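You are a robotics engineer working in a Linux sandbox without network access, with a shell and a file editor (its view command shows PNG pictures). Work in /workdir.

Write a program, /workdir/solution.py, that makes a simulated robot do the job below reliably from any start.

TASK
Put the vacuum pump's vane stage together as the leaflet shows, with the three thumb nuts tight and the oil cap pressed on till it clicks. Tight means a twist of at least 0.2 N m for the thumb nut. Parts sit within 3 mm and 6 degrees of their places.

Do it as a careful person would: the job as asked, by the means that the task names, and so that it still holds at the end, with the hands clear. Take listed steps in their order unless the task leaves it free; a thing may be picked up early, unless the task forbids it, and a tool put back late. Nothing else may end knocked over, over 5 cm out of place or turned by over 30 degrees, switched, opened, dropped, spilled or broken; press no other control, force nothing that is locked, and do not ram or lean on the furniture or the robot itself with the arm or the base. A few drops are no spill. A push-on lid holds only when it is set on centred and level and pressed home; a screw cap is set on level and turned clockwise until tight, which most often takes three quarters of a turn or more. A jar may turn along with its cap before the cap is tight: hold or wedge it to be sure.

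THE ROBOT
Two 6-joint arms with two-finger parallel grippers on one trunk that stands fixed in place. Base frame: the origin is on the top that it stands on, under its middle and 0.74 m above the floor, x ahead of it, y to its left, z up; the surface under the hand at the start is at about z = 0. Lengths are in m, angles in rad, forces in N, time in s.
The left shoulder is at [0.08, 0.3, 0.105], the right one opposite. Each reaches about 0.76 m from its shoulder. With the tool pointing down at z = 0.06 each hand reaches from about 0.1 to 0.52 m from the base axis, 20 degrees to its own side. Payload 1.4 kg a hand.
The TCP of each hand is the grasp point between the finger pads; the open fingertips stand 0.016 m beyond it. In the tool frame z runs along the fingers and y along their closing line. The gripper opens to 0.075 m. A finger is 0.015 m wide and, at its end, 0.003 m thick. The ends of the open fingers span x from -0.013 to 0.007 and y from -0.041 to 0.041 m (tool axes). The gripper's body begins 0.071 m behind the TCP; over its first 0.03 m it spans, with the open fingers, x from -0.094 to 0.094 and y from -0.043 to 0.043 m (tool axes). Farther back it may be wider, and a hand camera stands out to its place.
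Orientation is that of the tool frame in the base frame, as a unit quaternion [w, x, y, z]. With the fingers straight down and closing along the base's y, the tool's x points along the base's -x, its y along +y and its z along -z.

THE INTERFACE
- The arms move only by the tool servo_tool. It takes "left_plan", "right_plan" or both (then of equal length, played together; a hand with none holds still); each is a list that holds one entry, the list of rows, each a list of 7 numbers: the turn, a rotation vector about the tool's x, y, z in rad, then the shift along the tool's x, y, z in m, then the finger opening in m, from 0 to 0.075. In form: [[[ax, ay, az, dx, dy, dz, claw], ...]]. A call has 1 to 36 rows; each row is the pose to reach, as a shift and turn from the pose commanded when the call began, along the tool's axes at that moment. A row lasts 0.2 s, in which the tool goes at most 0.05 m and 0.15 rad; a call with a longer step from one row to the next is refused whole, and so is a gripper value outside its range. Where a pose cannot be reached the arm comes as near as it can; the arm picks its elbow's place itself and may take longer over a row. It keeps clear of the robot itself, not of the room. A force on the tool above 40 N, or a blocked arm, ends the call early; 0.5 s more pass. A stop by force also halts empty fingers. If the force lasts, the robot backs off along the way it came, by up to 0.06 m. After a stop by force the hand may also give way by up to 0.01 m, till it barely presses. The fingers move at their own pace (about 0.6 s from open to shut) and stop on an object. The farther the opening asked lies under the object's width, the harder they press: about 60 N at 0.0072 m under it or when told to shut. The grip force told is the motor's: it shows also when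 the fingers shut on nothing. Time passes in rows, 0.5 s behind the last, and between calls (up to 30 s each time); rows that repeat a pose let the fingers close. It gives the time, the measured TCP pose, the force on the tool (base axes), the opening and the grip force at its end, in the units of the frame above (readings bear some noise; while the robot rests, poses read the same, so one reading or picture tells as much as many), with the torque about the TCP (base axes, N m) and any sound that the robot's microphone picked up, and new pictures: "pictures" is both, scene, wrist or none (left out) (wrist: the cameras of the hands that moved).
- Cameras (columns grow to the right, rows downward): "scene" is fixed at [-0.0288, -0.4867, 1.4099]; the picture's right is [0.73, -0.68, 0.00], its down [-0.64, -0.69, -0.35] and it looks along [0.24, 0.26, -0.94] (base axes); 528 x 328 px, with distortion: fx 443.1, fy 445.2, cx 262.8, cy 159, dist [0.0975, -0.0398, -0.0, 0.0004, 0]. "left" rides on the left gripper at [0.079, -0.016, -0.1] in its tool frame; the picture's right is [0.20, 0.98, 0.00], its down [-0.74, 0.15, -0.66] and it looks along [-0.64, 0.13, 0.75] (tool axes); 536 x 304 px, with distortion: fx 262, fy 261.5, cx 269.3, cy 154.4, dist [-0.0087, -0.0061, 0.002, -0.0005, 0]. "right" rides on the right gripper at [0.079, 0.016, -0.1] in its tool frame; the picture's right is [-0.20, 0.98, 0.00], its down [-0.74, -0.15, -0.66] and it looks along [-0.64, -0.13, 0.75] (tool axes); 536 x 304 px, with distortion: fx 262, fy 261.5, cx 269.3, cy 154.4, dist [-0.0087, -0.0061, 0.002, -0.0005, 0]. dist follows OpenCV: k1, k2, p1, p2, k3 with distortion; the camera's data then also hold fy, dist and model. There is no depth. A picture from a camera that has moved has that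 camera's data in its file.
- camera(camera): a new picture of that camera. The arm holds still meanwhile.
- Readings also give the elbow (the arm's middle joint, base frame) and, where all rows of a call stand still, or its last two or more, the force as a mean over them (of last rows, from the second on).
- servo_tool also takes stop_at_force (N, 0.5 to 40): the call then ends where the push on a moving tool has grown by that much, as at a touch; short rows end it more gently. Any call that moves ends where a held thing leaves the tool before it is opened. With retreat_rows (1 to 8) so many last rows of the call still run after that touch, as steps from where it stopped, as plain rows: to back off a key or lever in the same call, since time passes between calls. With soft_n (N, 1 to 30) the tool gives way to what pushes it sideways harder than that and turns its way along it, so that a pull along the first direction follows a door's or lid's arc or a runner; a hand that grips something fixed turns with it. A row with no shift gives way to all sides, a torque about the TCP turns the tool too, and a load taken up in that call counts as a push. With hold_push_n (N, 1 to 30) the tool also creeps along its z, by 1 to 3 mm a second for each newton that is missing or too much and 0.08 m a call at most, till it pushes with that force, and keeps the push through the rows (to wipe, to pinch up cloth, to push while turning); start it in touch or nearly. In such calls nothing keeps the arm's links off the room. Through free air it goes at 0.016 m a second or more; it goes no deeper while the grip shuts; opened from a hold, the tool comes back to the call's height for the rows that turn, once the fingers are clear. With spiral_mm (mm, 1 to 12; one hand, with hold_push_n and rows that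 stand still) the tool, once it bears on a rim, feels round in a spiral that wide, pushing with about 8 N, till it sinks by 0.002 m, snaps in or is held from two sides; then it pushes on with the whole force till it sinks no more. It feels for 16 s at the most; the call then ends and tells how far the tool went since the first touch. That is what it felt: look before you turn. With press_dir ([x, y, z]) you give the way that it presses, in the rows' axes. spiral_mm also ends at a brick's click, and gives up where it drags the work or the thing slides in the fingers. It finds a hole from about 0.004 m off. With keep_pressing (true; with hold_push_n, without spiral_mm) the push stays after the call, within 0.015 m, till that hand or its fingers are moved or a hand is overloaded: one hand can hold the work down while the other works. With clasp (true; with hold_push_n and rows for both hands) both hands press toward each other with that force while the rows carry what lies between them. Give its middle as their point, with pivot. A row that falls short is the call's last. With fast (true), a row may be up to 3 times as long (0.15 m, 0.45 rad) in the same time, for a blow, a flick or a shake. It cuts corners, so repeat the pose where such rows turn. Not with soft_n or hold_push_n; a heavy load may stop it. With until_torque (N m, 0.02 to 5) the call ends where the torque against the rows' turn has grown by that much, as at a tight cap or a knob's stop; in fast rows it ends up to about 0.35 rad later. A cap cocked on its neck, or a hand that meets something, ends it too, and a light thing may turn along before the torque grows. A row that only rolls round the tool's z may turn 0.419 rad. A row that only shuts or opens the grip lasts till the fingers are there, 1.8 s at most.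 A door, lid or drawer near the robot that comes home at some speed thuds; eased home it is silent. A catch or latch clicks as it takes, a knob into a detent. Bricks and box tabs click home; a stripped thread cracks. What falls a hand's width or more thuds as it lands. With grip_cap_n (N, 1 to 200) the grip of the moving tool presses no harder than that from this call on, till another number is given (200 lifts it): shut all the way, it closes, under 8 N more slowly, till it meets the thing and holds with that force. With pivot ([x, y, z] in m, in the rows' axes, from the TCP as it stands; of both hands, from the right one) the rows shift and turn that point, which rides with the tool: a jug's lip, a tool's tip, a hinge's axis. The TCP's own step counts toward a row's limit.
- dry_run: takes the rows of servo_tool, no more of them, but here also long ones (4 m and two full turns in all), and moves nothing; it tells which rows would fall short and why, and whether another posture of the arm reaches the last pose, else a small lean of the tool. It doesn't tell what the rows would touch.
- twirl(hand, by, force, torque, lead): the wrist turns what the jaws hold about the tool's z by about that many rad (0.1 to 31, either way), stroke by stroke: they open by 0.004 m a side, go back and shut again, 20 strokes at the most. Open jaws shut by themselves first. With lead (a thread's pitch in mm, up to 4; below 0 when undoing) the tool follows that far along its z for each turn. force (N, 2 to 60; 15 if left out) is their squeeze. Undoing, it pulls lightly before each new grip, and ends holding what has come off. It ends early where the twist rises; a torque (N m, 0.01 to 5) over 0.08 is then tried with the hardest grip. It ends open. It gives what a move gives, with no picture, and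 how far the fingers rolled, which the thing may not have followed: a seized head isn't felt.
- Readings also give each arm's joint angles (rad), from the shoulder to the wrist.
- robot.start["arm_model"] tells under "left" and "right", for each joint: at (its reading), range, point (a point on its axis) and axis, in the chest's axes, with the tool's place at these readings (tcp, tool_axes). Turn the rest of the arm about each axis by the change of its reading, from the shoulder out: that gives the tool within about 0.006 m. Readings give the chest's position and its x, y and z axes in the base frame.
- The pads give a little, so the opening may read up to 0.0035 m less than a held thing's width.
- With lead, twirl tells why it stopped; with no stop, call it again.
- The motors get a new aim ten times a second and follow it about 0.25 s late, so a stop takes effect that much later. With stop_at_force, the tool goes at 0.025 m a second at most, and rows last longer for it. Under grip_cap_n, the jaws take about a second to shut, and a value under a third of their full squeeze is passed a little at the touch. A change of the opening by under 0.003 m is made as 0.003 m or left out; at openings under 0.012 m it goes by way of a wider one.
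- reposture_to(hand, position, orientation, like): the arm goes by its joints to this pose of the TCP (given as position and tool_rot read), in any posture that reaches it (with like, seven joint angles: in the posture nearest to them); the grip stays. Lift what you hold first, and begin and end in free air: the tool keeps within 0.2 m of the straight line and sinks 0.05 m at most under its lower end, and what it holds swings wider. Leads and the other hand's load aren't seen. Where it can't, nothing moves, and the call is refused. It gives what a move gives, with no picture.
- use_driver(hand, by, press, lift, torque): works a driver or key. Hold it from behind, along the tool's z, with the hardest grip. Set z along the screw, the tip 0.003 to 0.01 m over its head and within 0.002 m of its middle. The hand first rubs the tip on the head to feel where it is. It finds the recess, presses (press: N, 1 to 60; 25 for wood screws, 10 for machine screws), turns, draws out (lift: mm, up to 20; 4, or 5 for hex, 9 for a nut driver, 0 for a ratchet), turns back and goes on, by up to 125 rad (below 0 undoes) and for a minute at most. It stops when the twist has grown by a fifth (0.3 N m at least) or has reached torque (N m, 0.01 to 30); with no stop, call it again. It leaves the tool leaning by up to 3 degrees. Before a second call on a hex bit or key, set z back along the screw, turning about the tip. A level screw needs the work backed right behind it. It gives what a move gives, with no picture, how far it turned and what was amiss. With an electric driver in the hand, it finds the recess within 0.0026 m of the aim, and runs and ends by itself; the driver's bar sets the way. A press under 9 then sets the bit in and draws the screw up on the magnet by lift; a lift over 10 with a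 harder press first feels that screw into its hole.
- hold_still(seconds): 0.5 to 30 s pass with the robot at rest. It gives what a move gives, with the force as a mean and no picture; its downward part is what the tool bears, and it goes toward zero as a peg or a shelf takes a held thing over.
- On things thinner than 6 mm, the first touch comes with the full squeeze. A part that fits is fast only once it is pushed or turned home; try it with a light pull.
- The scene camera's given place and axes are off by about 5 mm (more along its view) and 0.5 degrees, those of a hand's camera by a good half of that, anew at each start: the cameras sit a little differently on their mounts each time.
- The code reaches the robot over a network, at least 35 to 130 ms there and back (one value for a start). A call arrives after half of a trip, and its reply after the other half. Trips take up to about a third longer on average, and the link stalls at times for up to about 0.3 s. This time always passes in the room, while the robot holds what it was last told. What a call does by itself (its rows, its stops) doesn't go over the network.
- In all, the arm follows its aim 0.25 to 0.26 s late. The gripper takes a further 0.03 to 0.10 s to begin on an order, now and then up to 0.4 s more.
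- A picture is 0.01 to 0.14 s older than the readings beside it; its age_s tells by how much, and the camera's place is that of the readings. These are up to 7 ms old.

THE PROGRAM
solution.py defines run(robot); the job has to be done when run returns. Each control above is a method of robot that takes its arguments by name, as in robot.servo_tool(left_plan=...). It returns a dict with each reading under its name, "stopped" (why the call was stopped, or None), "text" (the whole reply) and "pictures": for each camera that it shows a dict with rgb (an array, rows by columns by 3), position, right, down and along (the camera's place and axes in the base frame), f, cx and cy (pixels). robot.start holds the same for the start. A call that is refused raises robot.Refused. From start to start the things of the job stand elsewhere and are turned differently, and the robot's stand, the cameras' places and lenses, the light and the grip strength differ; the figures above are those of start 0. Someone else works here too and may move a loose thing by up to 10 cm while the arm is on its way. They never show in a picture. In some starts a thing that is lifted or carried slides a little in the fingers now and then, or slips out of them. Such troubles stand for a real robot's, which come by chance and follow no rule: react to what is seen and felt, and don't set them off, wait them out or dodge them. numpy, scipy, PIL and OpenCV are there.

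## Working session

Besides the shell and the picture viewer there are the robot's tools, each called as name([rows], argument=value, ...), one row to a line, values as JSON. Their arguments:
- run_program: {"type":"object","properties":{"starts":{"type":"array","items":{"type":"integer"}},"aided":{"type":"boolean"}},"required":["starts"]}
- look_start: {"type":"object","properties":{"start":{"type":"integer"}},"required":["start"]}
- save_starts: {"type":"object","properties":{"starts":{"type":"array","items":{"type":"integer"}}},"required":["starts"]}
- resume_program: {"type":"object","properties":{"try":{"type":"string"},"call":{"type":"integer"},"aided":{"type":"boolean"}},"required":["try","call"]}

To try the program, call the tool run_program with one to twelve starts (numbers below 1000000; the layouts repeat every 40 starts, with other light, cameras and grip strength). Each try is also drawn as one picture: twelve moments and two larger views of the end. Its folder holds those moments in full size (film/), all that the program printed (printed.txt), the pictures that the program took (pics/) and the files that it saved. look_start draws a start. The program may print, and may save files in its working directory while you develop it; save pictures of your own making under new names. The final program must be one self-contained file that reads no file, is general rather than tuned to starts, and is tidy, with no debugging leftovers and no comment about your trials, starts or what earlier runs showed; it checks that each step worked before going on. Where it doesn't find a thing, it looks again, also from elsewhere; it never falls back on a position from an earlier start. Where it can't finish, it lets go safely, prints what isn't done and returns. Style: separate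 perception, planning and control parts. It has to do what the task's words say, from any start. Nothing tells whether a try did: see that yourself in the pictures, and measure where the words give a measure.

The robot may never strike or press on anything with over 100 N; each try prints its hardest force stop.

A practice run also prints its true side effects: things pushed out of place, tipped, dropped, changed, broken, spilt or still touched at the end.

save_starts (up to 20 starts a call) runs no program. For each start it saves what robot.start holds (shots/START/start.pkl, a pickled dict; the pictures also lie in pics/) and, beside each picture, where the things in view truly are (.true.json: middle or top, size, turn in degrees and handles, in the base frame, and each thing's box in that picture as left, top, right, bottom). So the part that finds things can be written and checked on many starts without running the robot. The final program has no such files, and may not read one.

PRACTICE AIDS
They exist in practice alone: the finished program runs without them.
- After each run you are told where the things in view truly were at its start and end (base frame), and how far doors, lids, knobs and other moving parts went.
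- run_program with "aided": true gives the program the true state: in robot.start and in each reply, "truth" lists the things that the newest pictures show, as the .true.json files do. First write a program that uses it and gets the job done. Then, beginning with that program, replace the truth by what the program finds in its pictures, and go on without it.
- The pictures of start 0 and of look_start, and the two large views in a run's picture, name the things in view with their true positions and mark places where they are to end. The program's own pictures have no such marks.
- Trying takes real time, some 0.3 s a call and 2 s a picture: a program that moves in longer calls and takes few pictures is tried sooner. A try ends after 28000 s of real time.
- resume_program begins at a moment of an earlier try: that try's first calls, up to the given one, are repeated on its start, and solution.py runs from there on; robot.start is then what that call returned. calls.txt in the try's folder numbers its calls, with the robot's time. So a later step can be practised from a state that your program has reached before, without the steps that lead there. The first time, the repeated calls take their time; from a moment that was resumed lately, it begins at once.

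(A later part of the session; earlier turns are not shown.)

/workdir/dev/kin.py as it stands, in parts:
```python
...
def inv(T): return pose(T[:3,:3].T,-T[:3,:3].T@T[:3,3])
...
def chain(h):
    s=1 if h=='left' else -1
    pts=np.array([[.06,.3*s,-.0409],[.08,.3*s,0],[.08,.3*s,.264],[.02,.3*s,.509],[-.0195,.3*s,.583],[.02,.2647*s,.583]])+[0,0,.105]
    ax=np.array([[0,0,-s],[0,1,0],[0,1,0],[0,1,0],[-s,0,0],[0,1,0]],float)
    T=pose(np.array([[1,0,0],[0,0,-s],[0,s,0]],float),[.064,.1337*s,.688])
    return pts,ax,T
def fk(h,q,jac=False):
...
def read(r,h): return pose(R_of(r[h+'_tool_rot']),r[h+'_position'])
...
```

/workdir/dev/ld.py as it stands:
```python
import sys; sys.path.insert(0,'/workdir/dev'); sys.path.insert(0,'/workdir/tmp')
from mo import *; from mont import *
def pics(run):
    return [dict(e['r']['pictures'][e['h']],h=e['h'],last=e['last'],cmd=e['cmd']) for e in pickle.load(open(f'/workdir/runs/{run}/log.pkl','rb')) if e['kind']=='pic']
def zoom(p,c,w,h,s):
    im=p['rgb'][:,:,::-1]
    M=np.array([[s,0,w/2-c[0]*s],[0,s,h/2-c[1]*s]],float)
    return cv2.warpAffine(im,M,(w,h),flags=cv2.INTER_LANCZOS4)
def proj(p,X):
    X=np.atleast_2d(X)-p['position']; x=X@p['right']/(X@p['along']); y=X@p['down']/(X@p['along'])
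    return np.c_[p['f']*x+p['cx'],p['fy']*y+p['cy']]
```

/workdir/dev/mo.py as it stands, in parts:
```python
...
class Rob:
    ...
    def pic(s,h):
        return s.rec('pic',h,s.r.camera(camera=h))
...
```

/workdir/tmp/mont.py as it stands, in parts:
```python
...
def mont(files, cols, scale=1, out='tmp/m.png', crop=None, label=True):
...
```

View /workdir/tmp/a.png

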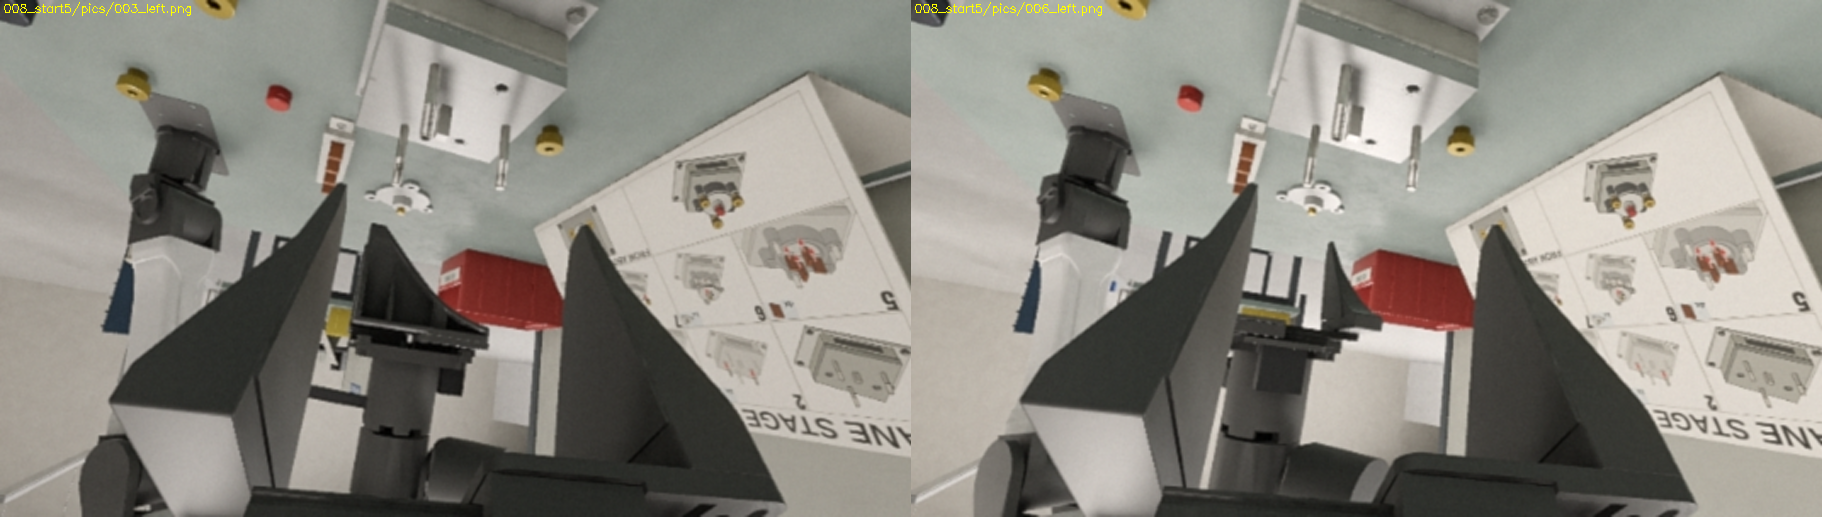

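```bash
mkdir -p /workdir/src; cd /workdir/src; cat ../tmp/gb2.py | head -40
cat > 00_head.py <<'EOF'
"""Assembles the vane stage of a vacuum pump with two soft arms and their hand cameras.

The file has six parts: geometry and kinematics, the shapes of the things, perception,
planning, control, and the job itself. Lengths are in m unless a name says mm.
"""
import itertools

import cv2
import numpy as np
from scipy.spatial import ConvexHull
from scipy.spatial.transform import Rotation

MM = 1e-3
DEG = np.pi / 180
X, Y, Z = np.eye(3)


class Trouble(Exception):
    """A step did not work out."""
EOF
cat > 10_geometry.py <<'EOF'
# ======================================================================================
# Geometry and kinematics
# ======================================================================================

def norm(v):
    return np.linalg.norm(v, axis=-1)


def unit(v):
    return v / np.maximum(norm(v), 1e-12)[..., None]


def skew(v):
    return np.array([[0, -v[2], v[1]], [v[2], 0, -v[0]], [-v[1], v[0], 0]])


def pose(rotation=np.eye(3), position=(0, 0, 0)):
    T = np.eye(4)
    T[:3, :3], T[:3, 3] = rotation, position
    return T


def shift(*position):
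    return pose(position=np.ravel(position))


def spin(axis, angles):
    """The turn (or turns) about an axis through the origin, as 4 x 4 matrices."""
    K = np.zeros((4, 4))
    K[:3, :3] = skew(axis)
    a = np.asarray(angles, float)[..., None, None]
    return np.eye(4) + np.sin(a) * K + (1 - np.cos(a)) * (K @ K)


def twist(d):
    """The pose made of a rotation vector d[:3] and a shift d[3:]."""
    return pose(cv2.Rodrigues(np.array(d[:3], float))[0], d[3:])


def untwist(T):
    return np.r_[Rotation.from_matrix(T[:3, :3]).as_rotvec(), T[:3, 3]]


def inverse(T):
    return pose(T[:3, :3].T, -T[:3, :3].T @ T[:3, 3])


def apply(T, points):
    return points @ np.swapaxes(T[..., :3, :3], -1, -2) + T[..., None, :3, 3]


def adjoint(T):
    """Carries a small twist from the frame T to the frame that T is given in."""
    A = np.zeros((6, 6))
    A[:3, :3] = A[3:, 3:] = T[:3, :3]
    A[3:, :3] = skew(T[:3, 3]) @ T[:3, :3]
    return A


def angle_between(a, b):
    return np.arccos(np.clip(np.sum(unit(a) * unit(b), axis=-1), -1, 1))


def yaw_of(T):
    return np.arctan2(T[1, 0] - T[0, 1], T[0, 0] + T[1, 1])


DOWN = pose(np.diag([-1.0, 1, -1]))
JOINT_LOW = np.array([-2.583, -1.536, 0.035, -1.536, 0.035, -2.059])
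JOINT_HIGH = np.array([3.019, 2.059, 3.054, 1.536, 3.107, 2.059])


class Chain:
    """The nominal kinematics of one arm. Joint vectors and poses may come in stacks."""

    def __init__(self, side):
        self.side = side
        self.base = np.array([0.06, 0.3 * side, 0.105])
        self.points = self.base + np.array([[0, 0, 0], [0.02, 0, 0], [0.02, 0, 0.264], [-0.04, 0, 0.509],
                                            [-0.04, 0, 0.583], [-0.04, 0, 0.583]])
        self.axes = np.array([-side * Z, Y, Y, Y, -side * X, Y])
        self.rest = pose(np.c_[X, side * Z, -side * Y], self.points[5] + [0.044, -0.1663 * side, 0])

    def links(self, q):
        """The tool's pose, and a point on each joint's axis with its direction."""
        T, points, axes = np.broadcast_to(np.eye(4), q.shape[:-1] + (4, 4)), [], []
        for j, (point, axis) in enumerate(zip(self.points, self.axes)):
            points.append(T[..., :3, :3] @ point + T[..., :3, 3])
            axes.append(T[..., :3, :3] @ axis)
            step = spin(axis, q[..., j])
            step[..., :3, 3] = point - step[..., :3, :3] @ point
            T = T @ step
        return T @ self.rest, np.stack(points, -2), np.stack(axes, -2)

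    def tool(self, q):
        return self.links(q)[0]

    def jacobian(self, q, point):
        """Rows: the turn of the tool and the shift of a point that rides with it."""
        _, points, axes = self.links(q)
        return np.r_[axes.T, np.cross(axes, point - points).T]

    def joints(self, T):
        """The joint angles for a tool pose; NaN where the arm is too short."""
        x, z = T[..., :3, 0], T[..., :3, 2]
        wrist = T[..., :3, 3] - 0.1663 * z - 0.044 * x - self.base
        azimuth = np.arctan2(wrist[..., 1], wrist[..., 0])
        out = np.stack([np.cos(azimuth), np.sin(azimuth), 0 * azimuth], -1)
        lean = np.arctan2((z * out).sum(-1), z[..., 2]) % (2 * np.pi)
        swing = np.arccos(np.clip(-self.side * (z * np.cross(Z, out)).sum(-1), -1, 1))
        a = (wrist * out).sum(-1) - 0.02 - 0.074 * np.sin(lean)
        b = wrist[..., 2] - 0.074 * np.cos(lean)
        upper, lower = 0.264, np.hypot(0.06, 0.245)
        cosine = (a * a + b * b - upper ** 2 - lower ** 2) / (2 * upper * lower)
        bend = np.arccos(np.where(abs(cosine) < 1, cosine, np.nan))
        shoulder = np.arctan2(a, b) - np.arctan2(lower * np.sin(bend), upper + lower * np.cos(bend))
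        elbow = bend + np.arctan2(0.06, 0.245)
        unrolled = np.cos(lean)[..., None] * out - np.sin(lean)[..., None] * Z
        roll = np.arctan2((x * np.cross(z, unrolled)).sum(-1), (x * unrolled).sum(-1))
        return np.stack([-self.side * azimuth, shoulder, elbow, lean - shoulder - elbow, swing,
                         -self.side * roll], -1)


def joint_margin(q):
    """How far the joints are from the ends of their ranges; -1 for no solution."""
    return np.nan_to_num(np.minimum(q - JOINT_LOW, JOINT_HIGH - q).min(-1), nan=-1.0)
EOF
cat > 20_shapes.py <<'EOF'
# ======================================================================================
# Shapes: the solids and the visible edges of the things (given in mm, kept in m)
# ======================================================================================

class Hull:
    """A convex solid."""

    def __init__(self, corners):
        self.corners = np.array(corners, float)
        planes = np.unique(ConvexHull(self.corners).equations.round(7), axis=0)
        self.normals, self.offsets = planes[:, :3], planes[:, 3]

    def distance(self, points):
        return (points @ self.normals.T + self.offsets).max(-1)

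    def hides(self, points, eye, grow):
        height = points @ self.normals.T + self.offsets - grow
        rate = (eye - points) @ self.normals.T
        crossing = -height / np.where(abs(rate) < 1e-12, 1e-12, rate)
        entry = np.where(rate <= -1e-12, crossing, 0).max(1)
        leave = np.where(rate > -1e-12, crossing, 1).min(1)
        return np.maximum(entry, 0) < np.minimum(leave, 1)


class Tube:
    """An upright cylinder, hollow if it has a bore."""

    def __init__(self, x, y, radius, bore, low, high):
        self.centre, self.radius, self.bore, self.low, self.high = np.array([x, y]), radius, bore, low, high
        self.corners = np.array([[x + radius * np.cos(a), y + radius * np.sin(a), z]
                                 for a in np.arange(8) * np.pi / 4 for z in (low, high)])

    def distance(self, points):
        r = norm(points[..., :2] - self.centre)
        across = np.maximum(r - self.radius, self.bore - r) if self.bore else r - self.radius
        along = np.maximum(self.low - points[..., 2], points[..., 2] - self.high)
        return np.hypot(np.maximum(across, 0), np.maximum(along, 0)) + np.minimum(np.maximum(across, along), 0)

    def hides(self, points, eye, grow):
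        ray = eye - points
        rise = np.where(abs(ray[:, 2]) < 1e-12, 1e-12, ray[:, 2])
        a, b = (self.low - grow - points[:, 2]) / rise, (self.high + grow - points[:, 2]) / rise
        entry, leave = np.maximum(np.minimum(a, b), 0), np.minimum(np.maximum(a, b), 1)
        start, way = points[:, :2] - self.centre, ray[:, :2]
        nearest = np.clip(-(start * way).sum(1) / np.maximum((way * way).sum(1), 1e-12), entry, leave)
        r_near, r_in, r_out = (norm(start + t[:, None] * way) for t in (nearest, entry, leave))
        in_wall = np.maximum(r_in, r_out) > self.bore - grow if self.bore else True
        return (entry < leave) & (r_near < self.radius + grow) & in_wall


class Shape:
    """Solids, sharp edges (as points 1 mm apart) and the sides of upright cylinders."""

    def __init__(self):
        self.solids, self.sides = [], []
        self.points, self.tangents = np.zeros((0, 3)), np.zeros((0, 3))

    def add_edge(self, points, tangents):
        self.points = np.r_[self.points, points * MM]
        self.tangents = np.r_[self.tangents, tangents]

    def line(self, *corners):
        for a, b in zip(np.array(corners[:-1], float), np.array(corners[1:], float)):
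            t = np.arange(0.75, norm(b - a) - 0.5, 1.0)[:, None]
            self.add_edge(a + t * unit(b - a), np.tile(unit(b - a), (len(t), 1)))

    def rectangle(self, x0, x1, y0, y1, z):
        self.line((x0, y0, z), (x1, y0, z), (x1, y1, z), (x0, y1, z), (x0, y0, z))

    def circle(self, x, y, z, radius, outside=()):
        """A level circle, less its arcs that lie inside the discs (x, y, radius)."""
        a = np.linspace(0, 2 * np.pi, int(2 * np.pi * radius), endpoint=False)
        points = np.c_[x + radius * np.cos(a), y + radius * np.sin(a), z + 0 * a]
        keep = np.ones(len(a), bool)
        for disc in outside:
            keep &= norm(points[:, :2] - disc[:2]) > disc[2] - 0.01
        self.add_edge(points[keep], np.c_[-np.sin(a), np.cos(a), 0 * a][keep])

    def block(self, x0, x1, y0, y1, z0, z1, top=True, uprights=True, foot=False):
        self.solids.append(Hull(np.array(list(itertools.product((x0, x1), (y0, y1), (z0, z1)))) * MM))
        for z in [z1] * top + [z0] * foot:
            self.rectangle(x0, x1, y0, y1, z)
        for x, y in itertools.product((x0, x1), (y0, y1)) if uprights else ():
            self.line((x, y, z0), (x, y, z1))

    def cylinder(self, x, y, radius, z0, z1, bore=0.0, top=True, foot=False, sides=True, outside=()):
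        self.solids.append(Tube(*np.array([x, y, radius, bore, z0, z1]) * MM))
        for z in [z1] * top + [z0] * foot:
            self.circle(x, y, z, radius, outside)
        if sides:
            self.sides.append(self.solids[-1])

    def finish(self):
        self.corners = np.concatenate([solid.corners for solid in self.solids])
        self.middle = (self.corners.min(0) + self.corners.max(0)) / 2
        self.radius = norm(self.corners - self.middle).max()
        return self

    def edges(self, eye):
        """Edge points and their directions as seen from eye, whether hidden or not."""
        points, tangents = [self.points], [self.tangents]
        for tube in self.sides:
            away = eye[:2] - tube.centre
            spread = np.arccos(min(1.0, tube.radius / max(norm(away), 1e-9)))
            z = np.arange(tube.low + 0.75 * MM, tube.high - 0.5 * MM, MM)
            for a in np.arctan2(away[1], away[0]) + np.array([-spread, spread]):
                rim = tube.centre + tube.radius * np.array([np.cos(a), np.sin(a)])
                points.append(np.c_[np.tile(rim, (len(z), 1)), z])
                tangents.append(np.tile(Z, (len(z), 1)))
        return np.concatenate(points), np.concatenate(tangents)

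    def hides(self, points, eye, grow):
        hidden = np.zeros(len(points), bool)
        for solid in self.solids:
            hidden |= solid.hides(points, eye, grow)
        return hidden

    def distance(self, points):
        return np.min([solid.distance(points) for solid in self.solids], axis=0)


def on_bolt_circle(*degrees):
    return [(47.0 * np.cos(a * DEG), 47.0 * np.sin(a * DEG)) for a in degrees]


STUDS = on_bolt_circle(0, 120, 240)
DOWELS = on_bolt_circle(60, 300)
SHAFT = (-3.0, 0.0)
PLATE_MM, STUD_MM, STAGE_MM, COVER_MM = 50.0, 51.0, 28.0, 8.5
PIN_PLACES = [(0, -22, 4), (0, 22, 4)]
VANE_PLACES = [(0, y, 4) for y in (-57, -19, 19, 57)]


def pump_shape():
    """The origin is the middle of the bolt circle, on top of the plate."""
    s = Shape()
    s.block(-61, 61, -62, 62, -15.3, 0, foot=True)
    s.block(-59.5, 59.5, -60.7, 60.7, -44.3, -15.3, top=False)
    s.block(-65, 65, -88, 88, -PLATE_MM, -44.3, uprights=False)
    s.block(SHAFT[0] - 4.6, SHAFT[0] + 4.6, -4.6, 4.6, 0, 24.5)
    for x, y in STUDS:
        s.cylinder(x, y, 3.9, 0, STUD_MM)
    for x, y in DOWELS:
        s.circle(x, y, 0, 4.77)
    return s.finish()


def lugged_disc(s, radius, bore, height, lugs, lug_radius, hole_radius):
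    discs = [(0, 0, radius)] + [(x, y, lug_radius) for x, y in lugs]
    s.cylinder(0, 0, radius, 0, height, bore=bore, foot=True, outside=discs)
    for x, y in lugs:
        s.cylinder(x, y, lug_radius, 0, height, foot=True, outside=discs)
        s.circle(x, y, height, hole_radius)


def ring_shape():
    s = Shape()
    lugged_disc(s, 38.1, 30.3, STAGE_MM, STUDS + DOWELS, 10.15, 4.9)
    s.circle(0, 0, STAGE_MM, 30.3)
    s.circle(0, 0, 0, 30.3)
    return s.finish()


def cover_shape():
    s = Shape()
    lugged_disc(s, 38.2, 0, COVER_MM, STUDS, 10.8, 4.5)
    s.cylinder(0, 0, 13, COVER_MM, 23.2, foot=True)
    s.cylinder(0, 0, 5.9, 23.2, 31, foot=True)
    return s.finish()


def rotor_shape():
    s = Shape()
    s.cylinder(0, 0, 26, 0, STAGE_MM, foot=True)
    s.rectangle(-5.23, 5.23, -5.23, 5.23, STAGE_MM)
    slot = np.array([[25.8, -3.29, STAGE_MM], [9.7, -3.29, STAGE_MM], [9.7, 3.29, STAGE_MM], [25.8, 3.29, STAGE_MM]])
    for quarter in spin(Z, np.arange(4) * np.pi / 2):
        s.line(*apply(quarter, slot))
    return s.finish()


def pin_shape():
    s = Shape()
    s.cylinder(0, 0, 3.92, 0, 34, foot=True)
    return s.finish()


def vane_shape():
    s = Shape()
    s.block(-7.7, 7.7, -2.8, 2.8, 0, 27, foot=True)
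    return s.finish()


def nut_shape():
    s = Shape()
    s.cylinder(0, 0, 8.5, 0, 11.3, top=False, foot=True)
    s.cylinder(0, 0, 13, 11.3, 22, top=False, foot=True)
    s.circle(0, 0, 22, 12.4)
    s.circle(0, 0, 22, 4.35)
    return s.finish()


def cap_shape():
    s = Shape()
    s.cylinder(0, 0, 11, 0, 16, foot=True)
    return s.finish()


def rack_shape(width, length, height, foot_length):
    s = Shape()
    s.block(-width, width, -length, length, 4, height)
    s.block(-12, 12, -foot_length, foot_length, 0, 4, uprights=False)
    return s.finish()


# Levels of a finger from its tip backward: z, the x of its back edge, its thickness.
FINGER = np.array([[15, -6.7, 2.8], [-12.2, -29.8, 7.5], [-48.7, -65, 22.5], [-70, -93, 24.5]])
FINGER_FRONT = 5.7


def finger_shape(gap, camera_y):
    """Both fingers in the tool frame, with the edges that the hand's camera sees well."""
    s = Shape()
    for side in (-1, 1):
        def corner(x, y, z):
            return x, side * (gap / MM / 2 + y), z
        levels = [[corner(x, y, z) for x in (FINGER_FRONT, back) for y in (0, thick)] for z, back, thick in FINGER]
        s.solids += [Hull(np.array(a + b) * MM) for a, b in zip(levels, levels[1:])]
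        tip = corner(5.52, 0, 14.96)
        s.line(tip, corner(5.52, 2.8, 14.96), corner(5.75, 7.52, -12.23), corner(5.94, 22.53, -48.66))
        if gap > 12 * MM and gap / 2 - side * camera_y > 4 * MM:
            s.line(tip, corner(-6.73, 0, 14.75), corner(-29.76, 0.78, -12), corner(-55.27, 2.67, -40))
    return s.finish()


def hand_spheres(gap):
    """Spheres (x, y, z, radius) in the tool frame that fill the fingers, the gripper and its camera."""
    spheres = []
    for z in (13.5, 10, 6, 1, -5, -12, -20, -30, -42, -56):
        back, thick = (np.interp(-z, -FINGER[:, 0], FINGER[:, k]) for k in (1, 2))
        r = thick / 2
        for x in np.linspace(FINGER_FRONT - r, back + r, int((FINGER_FRONT - back) / max(1.6 * r, 5)) + 1):
            spheres += [(x, side * (gap / MM / 2 + r), z, r) for side in (-1, 1)]
    spheres += [(x, y, -86, 18) for x in (-78, -44, -10) for y in (-48, -16, 16, 48)]
    spheres += [(x, y, -98, 27) for x in (30, 70) for y in (-18, 18)]
    spheres += [(-44, 0, z, 40) for z in (-125, -166)]
    return np.array(spheres) * MM
EOF
```

```text
import sys; sys.path.insert(0,'dev')
from ld import *; from edge import *
P=pics('006_start2'); _,Cs=pickle.load(open('tmp/gb.pkl','rb'))
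def pol(a,r=48): return r*np.cos(np.radians(a)),r*np.sin(np.radians(a))
G=dict(px=62.5,py=64,pc=0,t=12,H=50,fx=66.6,fy=90,fz=45,sr=3.9,sh=53,hr=4.7,a=4.7,ah=25.6,e=3,bx=60,by=61)
def build(g):
    g=type('G',(),g); s=Shape()
    s.box(g.pc-g.px,g.pc+g.px,-g.py,g.py,-g.t,0)
    s.box(g.pc-g.bx,g.pc+g.bx,-g.by,g.by,-g.fz,-g.t,top=False)
    s.box(g.pc-g.fx,g.pc+g.fx,-g.fy,g.fy,-g.H,-g.fz)
    for a in(0,120,240): s.cyl(*pol(a),g.sr,0,g.sh)
    for a in(60,-60): s.circ(*pol(a),0,g.hr)
    s.box(-g.e-g.a,-g.e+g.a,-g.a,g.a,0,g.ah)
    return s
views=[]
for p,C in zip(P[:12]+P[27:39],Cs):
    pic=Pic(p); crude_mask(pic,p['h']); views.append([pic,C@pose(np.eye(3),[.003,0,0])])
for i in range(2): G=fitgeom(build,G,list(G),views,Rs=(3,2,2,1.5,1.5))
pickle.dump((G,[v[1] for v in views]),open('tmp/gb2.pkl','wb'))
for pic,C in views:
    W=pic.T@C; print(pic.p['h'],(W[:3,3]*1000).round(1),np.degrees(logm(W[:3,:3])).round(2))
show([views[i] for i in (0,2)],build(G),3,640,600,'tmp/a1.png',3,at=(0,0,-.02),step=.004)
def part(idx,G,build,xy,yaws,free,out,s,at=.015,Rs=(6,4,3,2,2,1.5,1.5)):
    views=[]
    for i in idx:
        pic=Pic(P[i]); crude_mask(pic,P[i]['h']); views.append([pic,coarse(pic,build(G),inv(pic.T)@pose(expm([0,0,np.radians(yaws)]),[*xy,0]),rolls=(-6,-3,0,3,6))])
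    G=fitgeom(build,G,[],views,Rs=(6,4))
    for i in range(2): G=fitgeom(build,G,free,views,Rs=Rs if i==0 else (2,1.5,1.5),gp=2)
    show(views[:3],build(G),s,420,400,out,3,at=(0,0,at),step=.003)
    for pic,C in views:
        W=pic.T@C; print('  ',(W[:3,3]*1000).round(1),np.degrees(logm(W[:3,:3])).round(1),end='')
    print()
    return G
if __name__=='__main__':
    def ring(g):
        g=type('G',(),g); s=Shape(); s.cyl(0,0,g.R,0,28,rin=g.r); s.circ(0,0,28,g.r); s.circ(0,0,0,g.r)
        for a in(0,60,120,-60,-120): s.cyl(*pol(a),g.rl,0,28); s.circ(*pol(a),28,g.rc); s.circ(*pol(a),28-g.c,g.rh)
        return s
    for y in (164+90,):
        part(range(44,49),dict(R=37.5,r=29.5,rl=9.4,rc=5.8,rh=4.4,c=1.3),ring,(.207,.23),y,['R','r','rl','rc','rh','c'],'tmp/a2.png',2.6)
```

```bash
cd /workdir/src
cat > 30_perception.py <<'EOF'
# ======================================================================================
# Perception: one Kalman filter holds the errors of both arms and the poses of all things.
# It is fed by fitting the edges of the shapes to the pictures.
# ======================================================================================

def spread(tilt, yaw, across, height):
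    """Standard deviations of a pose, from degrees and mm."""
    return np.array([tilt * DEG, tilt * DEG, yaw * DEG, across * MM, across * MM, height * MM])


class Belief:
    """The joint covariance of all estimates. Each estimate keeps its own mean."""

    def __init__(self):
        self.cov, self.members = np.zeros((0, 0)), []

    def add(self, member, size):
        self.cov = np.pad(self.cov, (0, size))
        self.members.append(member)
        return np.arange(len(self.cov) - size, len(self.cov))

    def loosen(self, slot, sigma, keep=1.0):
        self.cov[slot] *= np.reshape(keep, (-1, 1))
        self.cov[:, slot] *= keep
        self.cov[slot, slot] += np.square(sigma)

    def relation(self, a, b):
        """The pose of frame b in frame a, and how it depends on the estimates."""
        Tb = b.pose()
        return inverse(a.pose()) @ Tb, adjoint(inverse(Tb)) @ (b.jacobian() - a.jacobian())

    def update(self, a, b, measured, information, pull=np.zeros(6)):
        """Takes in a measurement of the pose of b in a."""
        total = np.zeros(len(self.cov))
        for _ in range(3):
            T, J = self.relation(a, b)
            gain = self.cov @ J.T @ np.linalg.inv(np.eye(6) + information @ J @ self.cov @ J.T)
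            step = gain @ (pull + information @ (untwist(inverse(T) @ measured) + J @ total)) - total
            for member in self.members:
                member.correct(step[member.slot])
            total += step
            if abs(step).max() < 2e-3:
                break
        self.cov -= gain @ information @ J @ self.cov
        self.cov = (self.cov + self.cov.T) / 2


class Frame:
    """An estimated pose, relative to a parent frame or to the base frame."""

    def __init__(self, belief, parent=None, local=np.eye(4), sigma=np.zeros(6)):
        self.belief, self.slot = belief, belief.add(self, 6)
        self.put(parent, local, sigma)

    def put(self, parent, local, sigma):
        self.parent, self.local = parent, local
        self.belief.loosen(self.slot, sigma, keep=0.0)

    def correct(self, step):
        self.local = self.local @ twist(step)

    def pose(self):
        return self.local if self.parent is None else self.parent.pose() @ self.local

    def jacobian(self):
        J = np.zeros((6, len(self.belief.cov))) if self.parent is None else self.parent.jacobian()
        J[:, self.slot] += adjoint(self.pose())
        return J


class Hand:
    """Where the tool truly is: each joint differs from its reading by an offset, by sag under
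    weight and by some slack that changes as the arm moves."""

    SLACK = np.full(6, 2.5e-3)

    def __init__(self, belief, name):
        side = 1 if name == "left" else -1
        self.belief, self.name, self.chain = belief, name, Chain(side)
        self.slot, self.errors = belief.add(self, 18), np.zeros((3, 6))
        belief.loosen(self.slot, np.r_[np.full(6, 0.04), np.full(6, 0.04), self.SLACK])
        self.q, self.gap, self.load = None, 0.075, 0.0
        axes = Rotation.from_matrix(np.array([[0.203 * side, 0.9792, 0], [-0.7385, 0.1531 * side, -0.6567],
                                              [-0.643, 0.1333 * side, 0.7542]]).T).as_matrix()
        self.camera = Frame(belief, self, pose(axes, [0.0787, -0.0164 * side, -0.1002]), spread(0.25, 0.25, 2.5, 3))

    def correct(self, step):
        self.errors += step.reshape(3, 6)

    def moved_to(self, q):
        if self.q is not None:
            keep = np.exp(-(abs(q - self.q) + 0.02 * np.tanh(norm(q - self.q) / 0.01)) / 0.25)
            self.errors[2] *= keep
            self.belief.loosen(self.slot[12:], self.SLACK * np.sqrt(1 - keep ** 2), keep)
        self.q = q

    def levers(self, q):
        T, points, axes = self.chain.links(q)
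        hand, held = apply(T, np.array([[-0.035, 0, -0.1]])), T[..., None, :3, 3]
        return (np.cross(hand - points + self.load * (held - points), -Z) * axes).sum(-1)

    def error(self, q):
        return self.errors[0] + self.errors[1] * self.levers(q) + self.errors[2]

    def pose_at(self, q):
        return self.chain.tool(q + self.error(q))

    def pose(self):
        return self.pose_at(self.q)

    def joints_for(self, T):
        """The joint readings at which the tool truly has the pose (or poses) T."""
        true = self.chain.joints(T)
        return true - self.error(true - self.error(true))

    def jacobian(self):
        J = np.zeros((6, len(self.belief.cov)))
        by_joint = self.chain.jacobian(self.q + self.error(self.q), np.zeros(3))
        J[:, self.slot] = np.c_[by_joint, by_joint * self.levers(self.q), by_joint]
        return J

    def fingers(self):
        return finger_shape(self.gap, self.camera.local[1, 3])


class Picture:
    """A picture with its lens, prepared for finding edges."""

    def __init__(self, data, covered_rows=0):
        self.rgb = data["rgb"].astype(np.float32)
        self.focal = np.array([data["f"], data.get("fy", data["f"])])
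        self.centre = np.array([data["cx"], data["cy"]])
        self.dist = np.array(data.get("dist", np.zeros(5)), float)
        self.size = np.array([self.rgb.shape[1], self.rgb.shape[0] - covered_rows])
        r, g, b = np.moveaxis(self.rgb, 2, 0)
        self.channels = np.dstack([cv2.GaussianBlur((r + g + b) / 3, (0, 0), 0.6),
                                   cv2.GaussianBlur(1.3 * (r - g), (0, 0), 0.9),
                                   cv2.GaussianBlur(0.4 * (r + g) - 0.8 * b, (0, 0), 0.9)])
        self.slopes = [cv2.Sobel(self.channels, -1, *d) / 8 for d in ((1, 0), (0, 1))]
        self.grain = max(0.6, float(np.median(norm(self.slopes[0]))))
        self.maps = {}

    def project(self, points):
        p = points[..., :2] / np.maximum(points[..., 2:], 1e-3)
        x, y = p[..., 0], p[..., 1]
        k1, k2, p1, p2, _ = self.dist
        r2 = np.minimum(x * x + y * y, 2.0)
        k = 1 + k1 * r2 + k2 * r2 * r2
        bent = np.stack([x * k + 2 * p1 * x * y + p2 * (r2 + 2 * x * x), y * k + p1 * (r2 + 2 * y * y) + 2 * p2 * x * y], -1)
        return bent * self.focal + self.centre

    def shows(self, uv, border=2):
        return ((uv > border) & (uv < self.size - 1 - border)).all(-1)

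    def sample(self, image, uv, interpolation=cv2.INTER_LINEAR):
        return cv2.remap(image, uv.astype(np.float32), None, interpolation, borderMode=cv2.BORDER_REPLICATE)

    def nearest_edges(self, uv, normals, reach):
        """The offset of the best edge along each normal, and its weight from 0 (none) to 1."""
        offsets = np.arange(-reach - 1, reach + 1.01, 0.5)
        beside = np.c_[-normals[:, 1], normals[:, 0]]
        line = uv[:, None] + offsets[:, None] * normals[:, None]
        profile = sum(self.sample(self.channels, line + k * beside[:, None], cv2.INTER_CUBIC) for k in (-1, 0, 1)) / 3
        slope = norm(profile[:, 2:] - profile[:, :-2])
        before, peak, after, offsets = slope[:, :-2], slope[:, 1:-1], slope[:, 2:], offsets[2:-2]
        is_edge = (peak >= before) & (peak > after) & (peak > 2 * self.grain)
        merit = is_edge * np.sqrt(peak) * np.exp(-0.5 * (offsets / (0.7 * reach)) ** 2)
        best = np.arange(len(uv)), merit.argmax(1)
        a, b, c = before[best], peak[best], after[best]
        return (offsets[best[1]] + 0.25 * (a - c) / np.minimum(a - 2 * b + c, -1e-6),
                is_edge[best] * b / (b + 4 * self.grain))

    def edge_maps(self, blur):
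        """For eight directions of the normal: how much each pixel looks like such an edge."""
        if None not in self.maps:
            across = [norm(self.slopes[0] * np.cos(a) + self.slopes[1] * np.sin(a)) for a in np.arange(8) * np.pi / 8]
            strength = [np.maximum(across[k] - across[k - 4], 0).astype(np.float32) for k in range(8)]
            self.maps[None] = [s / (s + 4 * self.grain) for s in strength]
        if blur not in self.maps:
            box = np.ones((2 * int(blur / 1.5) + 1,) * 2)
            self.maps[blur] = np.array([cv2.GaussianBlur(cv2.dilate(m, box), (0, 0), 0.7 * blur) for m in self.maps[None]])
        return self.maps[blur]

    def edge_score(self, uv, normals, blur):
        """The mean of the edge maps over the last axis of the points."""
        direction = np.round(np.arctan2(normals[..., 1], normals[..., 0]) * 8 / np.pi).astype(int) % 8
        u, v = (np.clip(uv[..., k] + 0.5, 0, self.size[k] - 1).astype(int) for k in (0, 1))
        return self.edge_maps(blur)[direction, v, u].mean(-1)


class Outline:
    """The edges of a shape that a picture should show when the shape has the pose T in the camera.
    Blockers are other shapes with their poses in the camera."""

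    def __init__(self, picture, shape, T, blockers=(), most=700):
        self.picture = picture
        eye = inverse(T)[:3, 3]
        points, tangents = shape.edges(eye)
        seen = apply(T, points)
        uv = picture.project(seen)
        length = norm(picture.project(seen + MM * tangents @ T[:3, :3].T) - uv) * (seen[:, 2] > 0.03) * picture.shows(uv)
        self.spacing = max(2.0, length.sum() / most)
        chosen = np.flatnonzero(np.diff(np.floor(np.cumsum(length) / self.spacing), prepend=0))
        chosen = chosen[~shape.hides(points[chosen], eye, -0.2 * MM)]
        for other, pose_of_other in blockers:
            into = inverse(pose_of_other)
            chosen = chosen[~other.hides(apply(into, seen[chosen]), into[:3, 3], 0.7 * MM)]
        self.points, self.tangents = points[chosen], tangents[chosen]
        self.length = len(chosen) * self.spacing

    def at(self, T):
        """Pixels, unit normals, and how the pixels move with a small twist of the shape."""
        seen = apply(T, self.points)
        depth = np.maximum(seen[:, 2], 0.02)
        lens = np.zeros((len(seen), 2, 3))
        lens[:, 0, 0] = lens[:, 1, 1] = 1
        lens[:, :, 2] = -seen[:, :2] / depth[:, None]
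        by_shift = (lens * self.picture.focal[:, None] / depth[:, None, None]) @ T[:3, :3]
        along = unit(np.einsum("nij,nj->ni", by_shift, self.tangents))
        by_turn = np.cross(self.points[:, None], by_shift)
        return self.picture.project(seen), np.c_[along[:, 1], -along[:, 0]], np.concatenate([by_turn, by_shift], 2)

    def search(self, T, cov, count=3):
        """The few poses, within the spread cov about T, that lay the outline best on edges."""
        uv, normals, J = (a[::max(1, len(self.points) // 160)] for a in self.at(T))
        root = np.linalg.cholesky(cov + 1e-12 * np.eye(6))
        _, pixels, ways = np.linalg.svd(np.einsum("ni,nij->nj", normals, J @ root) / np.sqrt(len(uv)), full_matrices=False)
        step = 1.5
        while np.prod(2 * np.floor(3.2 * pixels / step) + 1) > 60000:
            step *= 1.1
        axes = [np.arange(-n, n + 1) * step / max(p, 1e-9) for p, n in zip(pixels, np.floor(3.2 * pixels / step))]
        grid = np.stack(np.meshgrid(*axes), -1).reshape(-1, len(axes))
        grid = grid[norm(grid) < 3.5]
        twists = grid @ ways @ root.T
        moved = uv.astype(np.float32) + np.tensordot(twists.astype(np.float32), J.astype(np.float32), (1, 2))
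        score = self.picture.edge_score(moved, normals, round(step / 1.5)) * (1 - 0.012 * norm(grid) ** 2)
        found, least = [], 0.85 * score.max()
        while len(found) < count and score.max() >= least:
            best = score.argmax()
            found.append(T @ twist(twists[best]))
            score[norm((grid - grid[best]) * pixels) < 1.6 * step] = -1
        return found

    def refine(self, T, prior, cov, reaches):
        """Pulls the outline onto the edges nearby; the prior pose holds it with the spread cov."""
        stiffness = np.linalg.inv(cov + 1e-12 * np.eye(6))
        for reach in reaches:
            uv, normals, J = self.at(T)
            offsets, weights = self.picture.nearest_edges(uv, normals, reach)
            J = np.einsum("ni,nij->nj", normals, J)
            step = np.zeros(6)
            for _ in range(2):
                robust = weights / (1 + ((offsets - J @ step) / (0.3 * reach)) ** 2)
                information = J.T @ (J * robust[:, None]) * self.spacing
                pull = J.T @ (robust * offsets) * self.spacing
                step = np.linalg.solve(information + stiffness, pull + stiffness @ untwist(inverse(T) @ prior))
            T = T @ twist(step)
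        support = np.mean(np.minimum(1.5 * weights, 1) * np.exp(-0.5 * ((offsets - J @ step) / 0.6) ** 2))
        return Sighting(T, information, pull - information @ step, support, self.length)


class Sighting:
    """A pose fitted to a picture: how well it is pinned down, and what share of the outline agrees."""

    def __init__(self, T, information, pull, support, length):
        soften = np.linalg.inv(np.eye(6) + information * spread(0.06, 0.06, 0.08, 0.08) ** 2)
        self.T, self.information, self.pull = T, soften @ information, soften @ pull
        self.support, self.length = support, length

    def surprise(self, prior, cov):
        """How badly this disagrees with a prior pose of the spread cov (a chi-square)."""
        miss = untwist(inverse(prior) @ self.T)
        return miss @ np.linalg.solve(np.eye(6) + self.information @ cov, self.information @ miss)


def fit_shape(picture, shape, prior, cov, blockers=()):
    """Fits a shape to a picture near its expected pose in the camera; None if it is out of sight."""
    outline = Outline(picture, shape, prior, blockers)
    if outline.length < 24:
        return None
    tries = [outline.refine(T, prior, cov, (3, 2)) for T in outline.search(prior, cov)]
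    best = max(tries, key=lambda t: t.support)
    outline = Outline(picture, shape, best.T, blockers)
    return outline.refine(best.T, prior, cov, (2, 1.5, 1.5)) if outline.length >= 24 else None
EOF
cat > ../build.py <<'EOF'
import glob,sys
src=[open(f).read().rstrip()+'\n' for f in sorted(glob.glob('/workdir/src/*.py'))]
code='\n\n'.join(src)
open('/workdir/dev/sol.py','w').write(code)
if len(sys.argv)>1:
    if sys.argv[1]=='clean': open('/workdir/solution.py','w').write(code)
    else: open('/workdir/solution.py','w').write(code+'\n\n'+''.join(open('/workdir/dev/'+f+'.py').read()+'\n' for f in ['harness']+sys.argv[1:] if f!='dev'))
EOF
cd ..; python build.py; cat > tmp/t.py <<'EOF'
import sys,time; sys.path.insert(0,'dev')
import kin
from sol import *
from ld import pics, mont
for h,s in(('left',1),('right',-1)):
    q=np.array([[.3,.2,1.4,.9,1.3,.7],[-.5,.6,1.,.3,1.8,-1.7]]); c=Chain(s)
    print(abs(c.tool(q)[1]-kin.fk(h,q[1])).max(),abs(c.joints(c.tool(q))-q).max())
P=pics('006_start2')
B=Belief(); H={h:Hand(B,h) for h in('left','right')}
pump=Frame(B,None,shift(.3,.0,.05),spread(.05,2,10,.5)); PS=pump_shape()
def draw(pic,ol,T,s=2):
    im=cv2.resize(pic.rgb[:,:,::-1].astype(np.uint8),None,fx=s,fy=s,interpolation=cv2.INTER_CUBIC)
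    for u in (ol.at(T)[0]+.5)*s-.5: cv2.circle(im,(int(u[0]*4),int(u[1]*4)),3,(0,0,255),-1,cv2.LINE_AA,2)
    return im[::-1,::-1].copy()
ims=[]
np.set_printoptions(precision=2,suppress=True,linewidth=170)
for p in P[:12]+P[27:39]:
    t0=time.time(); h=H[p['h']]; h.moved_to(kin.joints(p['last'],p['h'])); h.gap=p['last'][p['h']+'_finger_gap']; pic=Picture(p,48)
    F=h.fingers(); T,J=B.relation(h.camera,h); f=fit_shape(pic,F,T,J@B.cov@J.T); B.update(h.camera,h,f.T,f.information,f.pull); t1=time.time()
    T,J=B.relation(h.camera,pump); S=J@B.cov@J.T; bl=[(F,inverse(h.camera.local))]; s=fit_shape(pic,PS,T,S*2,bl); 
    B.update(h.camera,pump,s.T,s.information,s.pull)
    print(p['h'],f'{f.support:.2f} {s.support:.2f} {s.length:.0f} chi {s.surprise(T,S):.1f} grain {pic.grain:.1f}',untwist(inverse(T)@s.T)*1e3,f'{t1-t0:.2f} {time.time()-t1:.2f}')
    ims.append(draw(pic,Outline(pic,PS,s.T,bl),s.T,1))
for h in H.values(): print(h.errors*1e3,h.camera.local[:3,3]*1e3)
print(pump.pose()[:3,3]*1e3)
mont(ims[:6]+ims[12:15],3,1,'tmp/a.png')
EOF
python tmp/t.py
```

```text
3.3306690738754696e-16 8.881784197001252e-16
3.3306690738754696e-16 8.881784197001252e-16
right 0.94 0.82 1388 chi 1.2 grain 0.9 [  4.81 -40.53  46.34   0.99   5.43   1.89] 0.10 0.20
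right 0.95 0.77 1238 chi 12.8 grain 0.9 [-28.92   6.07  -5.74   1.93  -3.62   0.08] 0.05 0.02
right 0.98 0.87 1239 chi 20.2 grain 1.0 [  8.59  -0.97 -10.22   3.68   0.84   0.93] 0.05 0.01
right 0.97 0.81 1164 chi 2.0 grain 1.0 [-3.5   2.35 -0.22  0.08 -0.68 -0.86] 0.05 0.01
right 0.97 0.85 1355 chi 9.5 grain 0.9 [ 5.48 -4.54  3.77  0.94  1.03  1.51] 0.05 0.01
right 0.97 0.85 1304 chi 10.4 grain 0.9 [-2.37 12.62 -2.71 -1.49 -1.59 -1.7 ] 0.05 0.01
right 0.97 0.80 1378 chi 5.7 grain 0.9 [-1.57 -4.18  1.71  1.05  0.1   1.43] 0.05 0.01
right 0.97 0.84 908 chi 3.4 grain 0.9 [ 1.22  1.64 -2.64  0.78 -0.62 -1.01] 0.05 0.01
right 0.97 0.81 1446 chi 4.7 grain 0.9 [-0.24  3.74 -2.5  -0.64 -1.03 -0.26] 0.05 0.01
right 0.97 0.83 1270 chi 2.2 grain 0.9 [-0.19  1.62  2.91 -0.89  0.28 -0.8 ] 0.05 0.01
right 0.96 0.79 1257 chi 10.3 grain 1.0 [  3.62 -10.02   0.26   1.74   0.15   2.07] 0.05 0.01
right 0.97 0.78 795 chi 2.2 grain 0.9 [-1.85  1.13  0.26 -0.03 -0.83 -1.21] 0.05 0.01
left 0.97 0.79 1400 chi 6.1 grain 0.6 [-56.41 -12.1   93.34  -2.67 -11.5    2.01] 0.05 0.11
left 0.97 0.85 1509 chi 5.7 grain 0.6 [-6.36 -2.13  6.51  1.51 -0.4   1.44] 0.05 0.01
left 0.97 0.86 1091 chi 1.8 grain 0.6 [-6.18 -4.35  0.39  0.72 -0.2   0.44] 0.05 0.01
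left 0.97 0.85 898 chi 6.0 grain 0.6 [ 2.22  0.66 -3.27 -0.61  1.25  1.11] 0.05 0.01
left 0.98 0.86 1334 chi 6.4 grain 0.6 [-2.75  4.25  5.46  1.03 -0.03 -0.19] 0.05 0.01
left 0.97 0.77 1148 chi 1.4 grain 0.6 [-0.37  0.31 -3.48 -0.74 -0.69 -0.27] 0.05 0.01
left 0.97 0.85 1193 chi 8.3 grain 0.6 [-4.54  1.48  5.5   1.56 -1.1   0.36] 0.05 0.01
left 0.97 0.79 1283 chi 1.7 grain 0.6 [ 3.98  0.41 -1.75 -0.32  0.3  -0.27] 0.05 0.01
left 0.98 0.86 1277 chi 19.3 grain 0.6 [-2.19 -2.38  4.86  3.02  1.37  1.46] 0.05 0.01
left 0.97 0.83 930 chi 5.2 grain 0.6 [ 0.71  3.42 -1.23 -0.64  0.52 -1.46] 0.05 0.01
left 0.98 0.84 920 chi 8.0 grain 0.6 [ 4.69  6.08  2.34 -1.04  1.58 -1.51] 0.05 0.01
left 0.94 0.79 1223 chi 20.4 grain 0.6 [-6.84 -8.89 -2.99  1.82 -1.71  3.02] 0.05 0.01
[[ -1.14   9.25  -9.1   38.13  17.43 -79.68]
 [  0.    -8.94  47.99  57.67   6.64  -2.95]
 [  0.06   0.09   3.87  -0.67  -2.27   1.33]] [  79.5   -15.14 -100.34]
[[  4.67  -7.16 -16.65  10.01 -16.45  44.7 ]
 [  0.    21.14  96.93 137.57  49.42   0.89]
 [  0.86   0.93  -2.48   1.11  -2.57   1.71]] [  80.37   17.36 -101.79]
[292.88   4.71  50.47]
```

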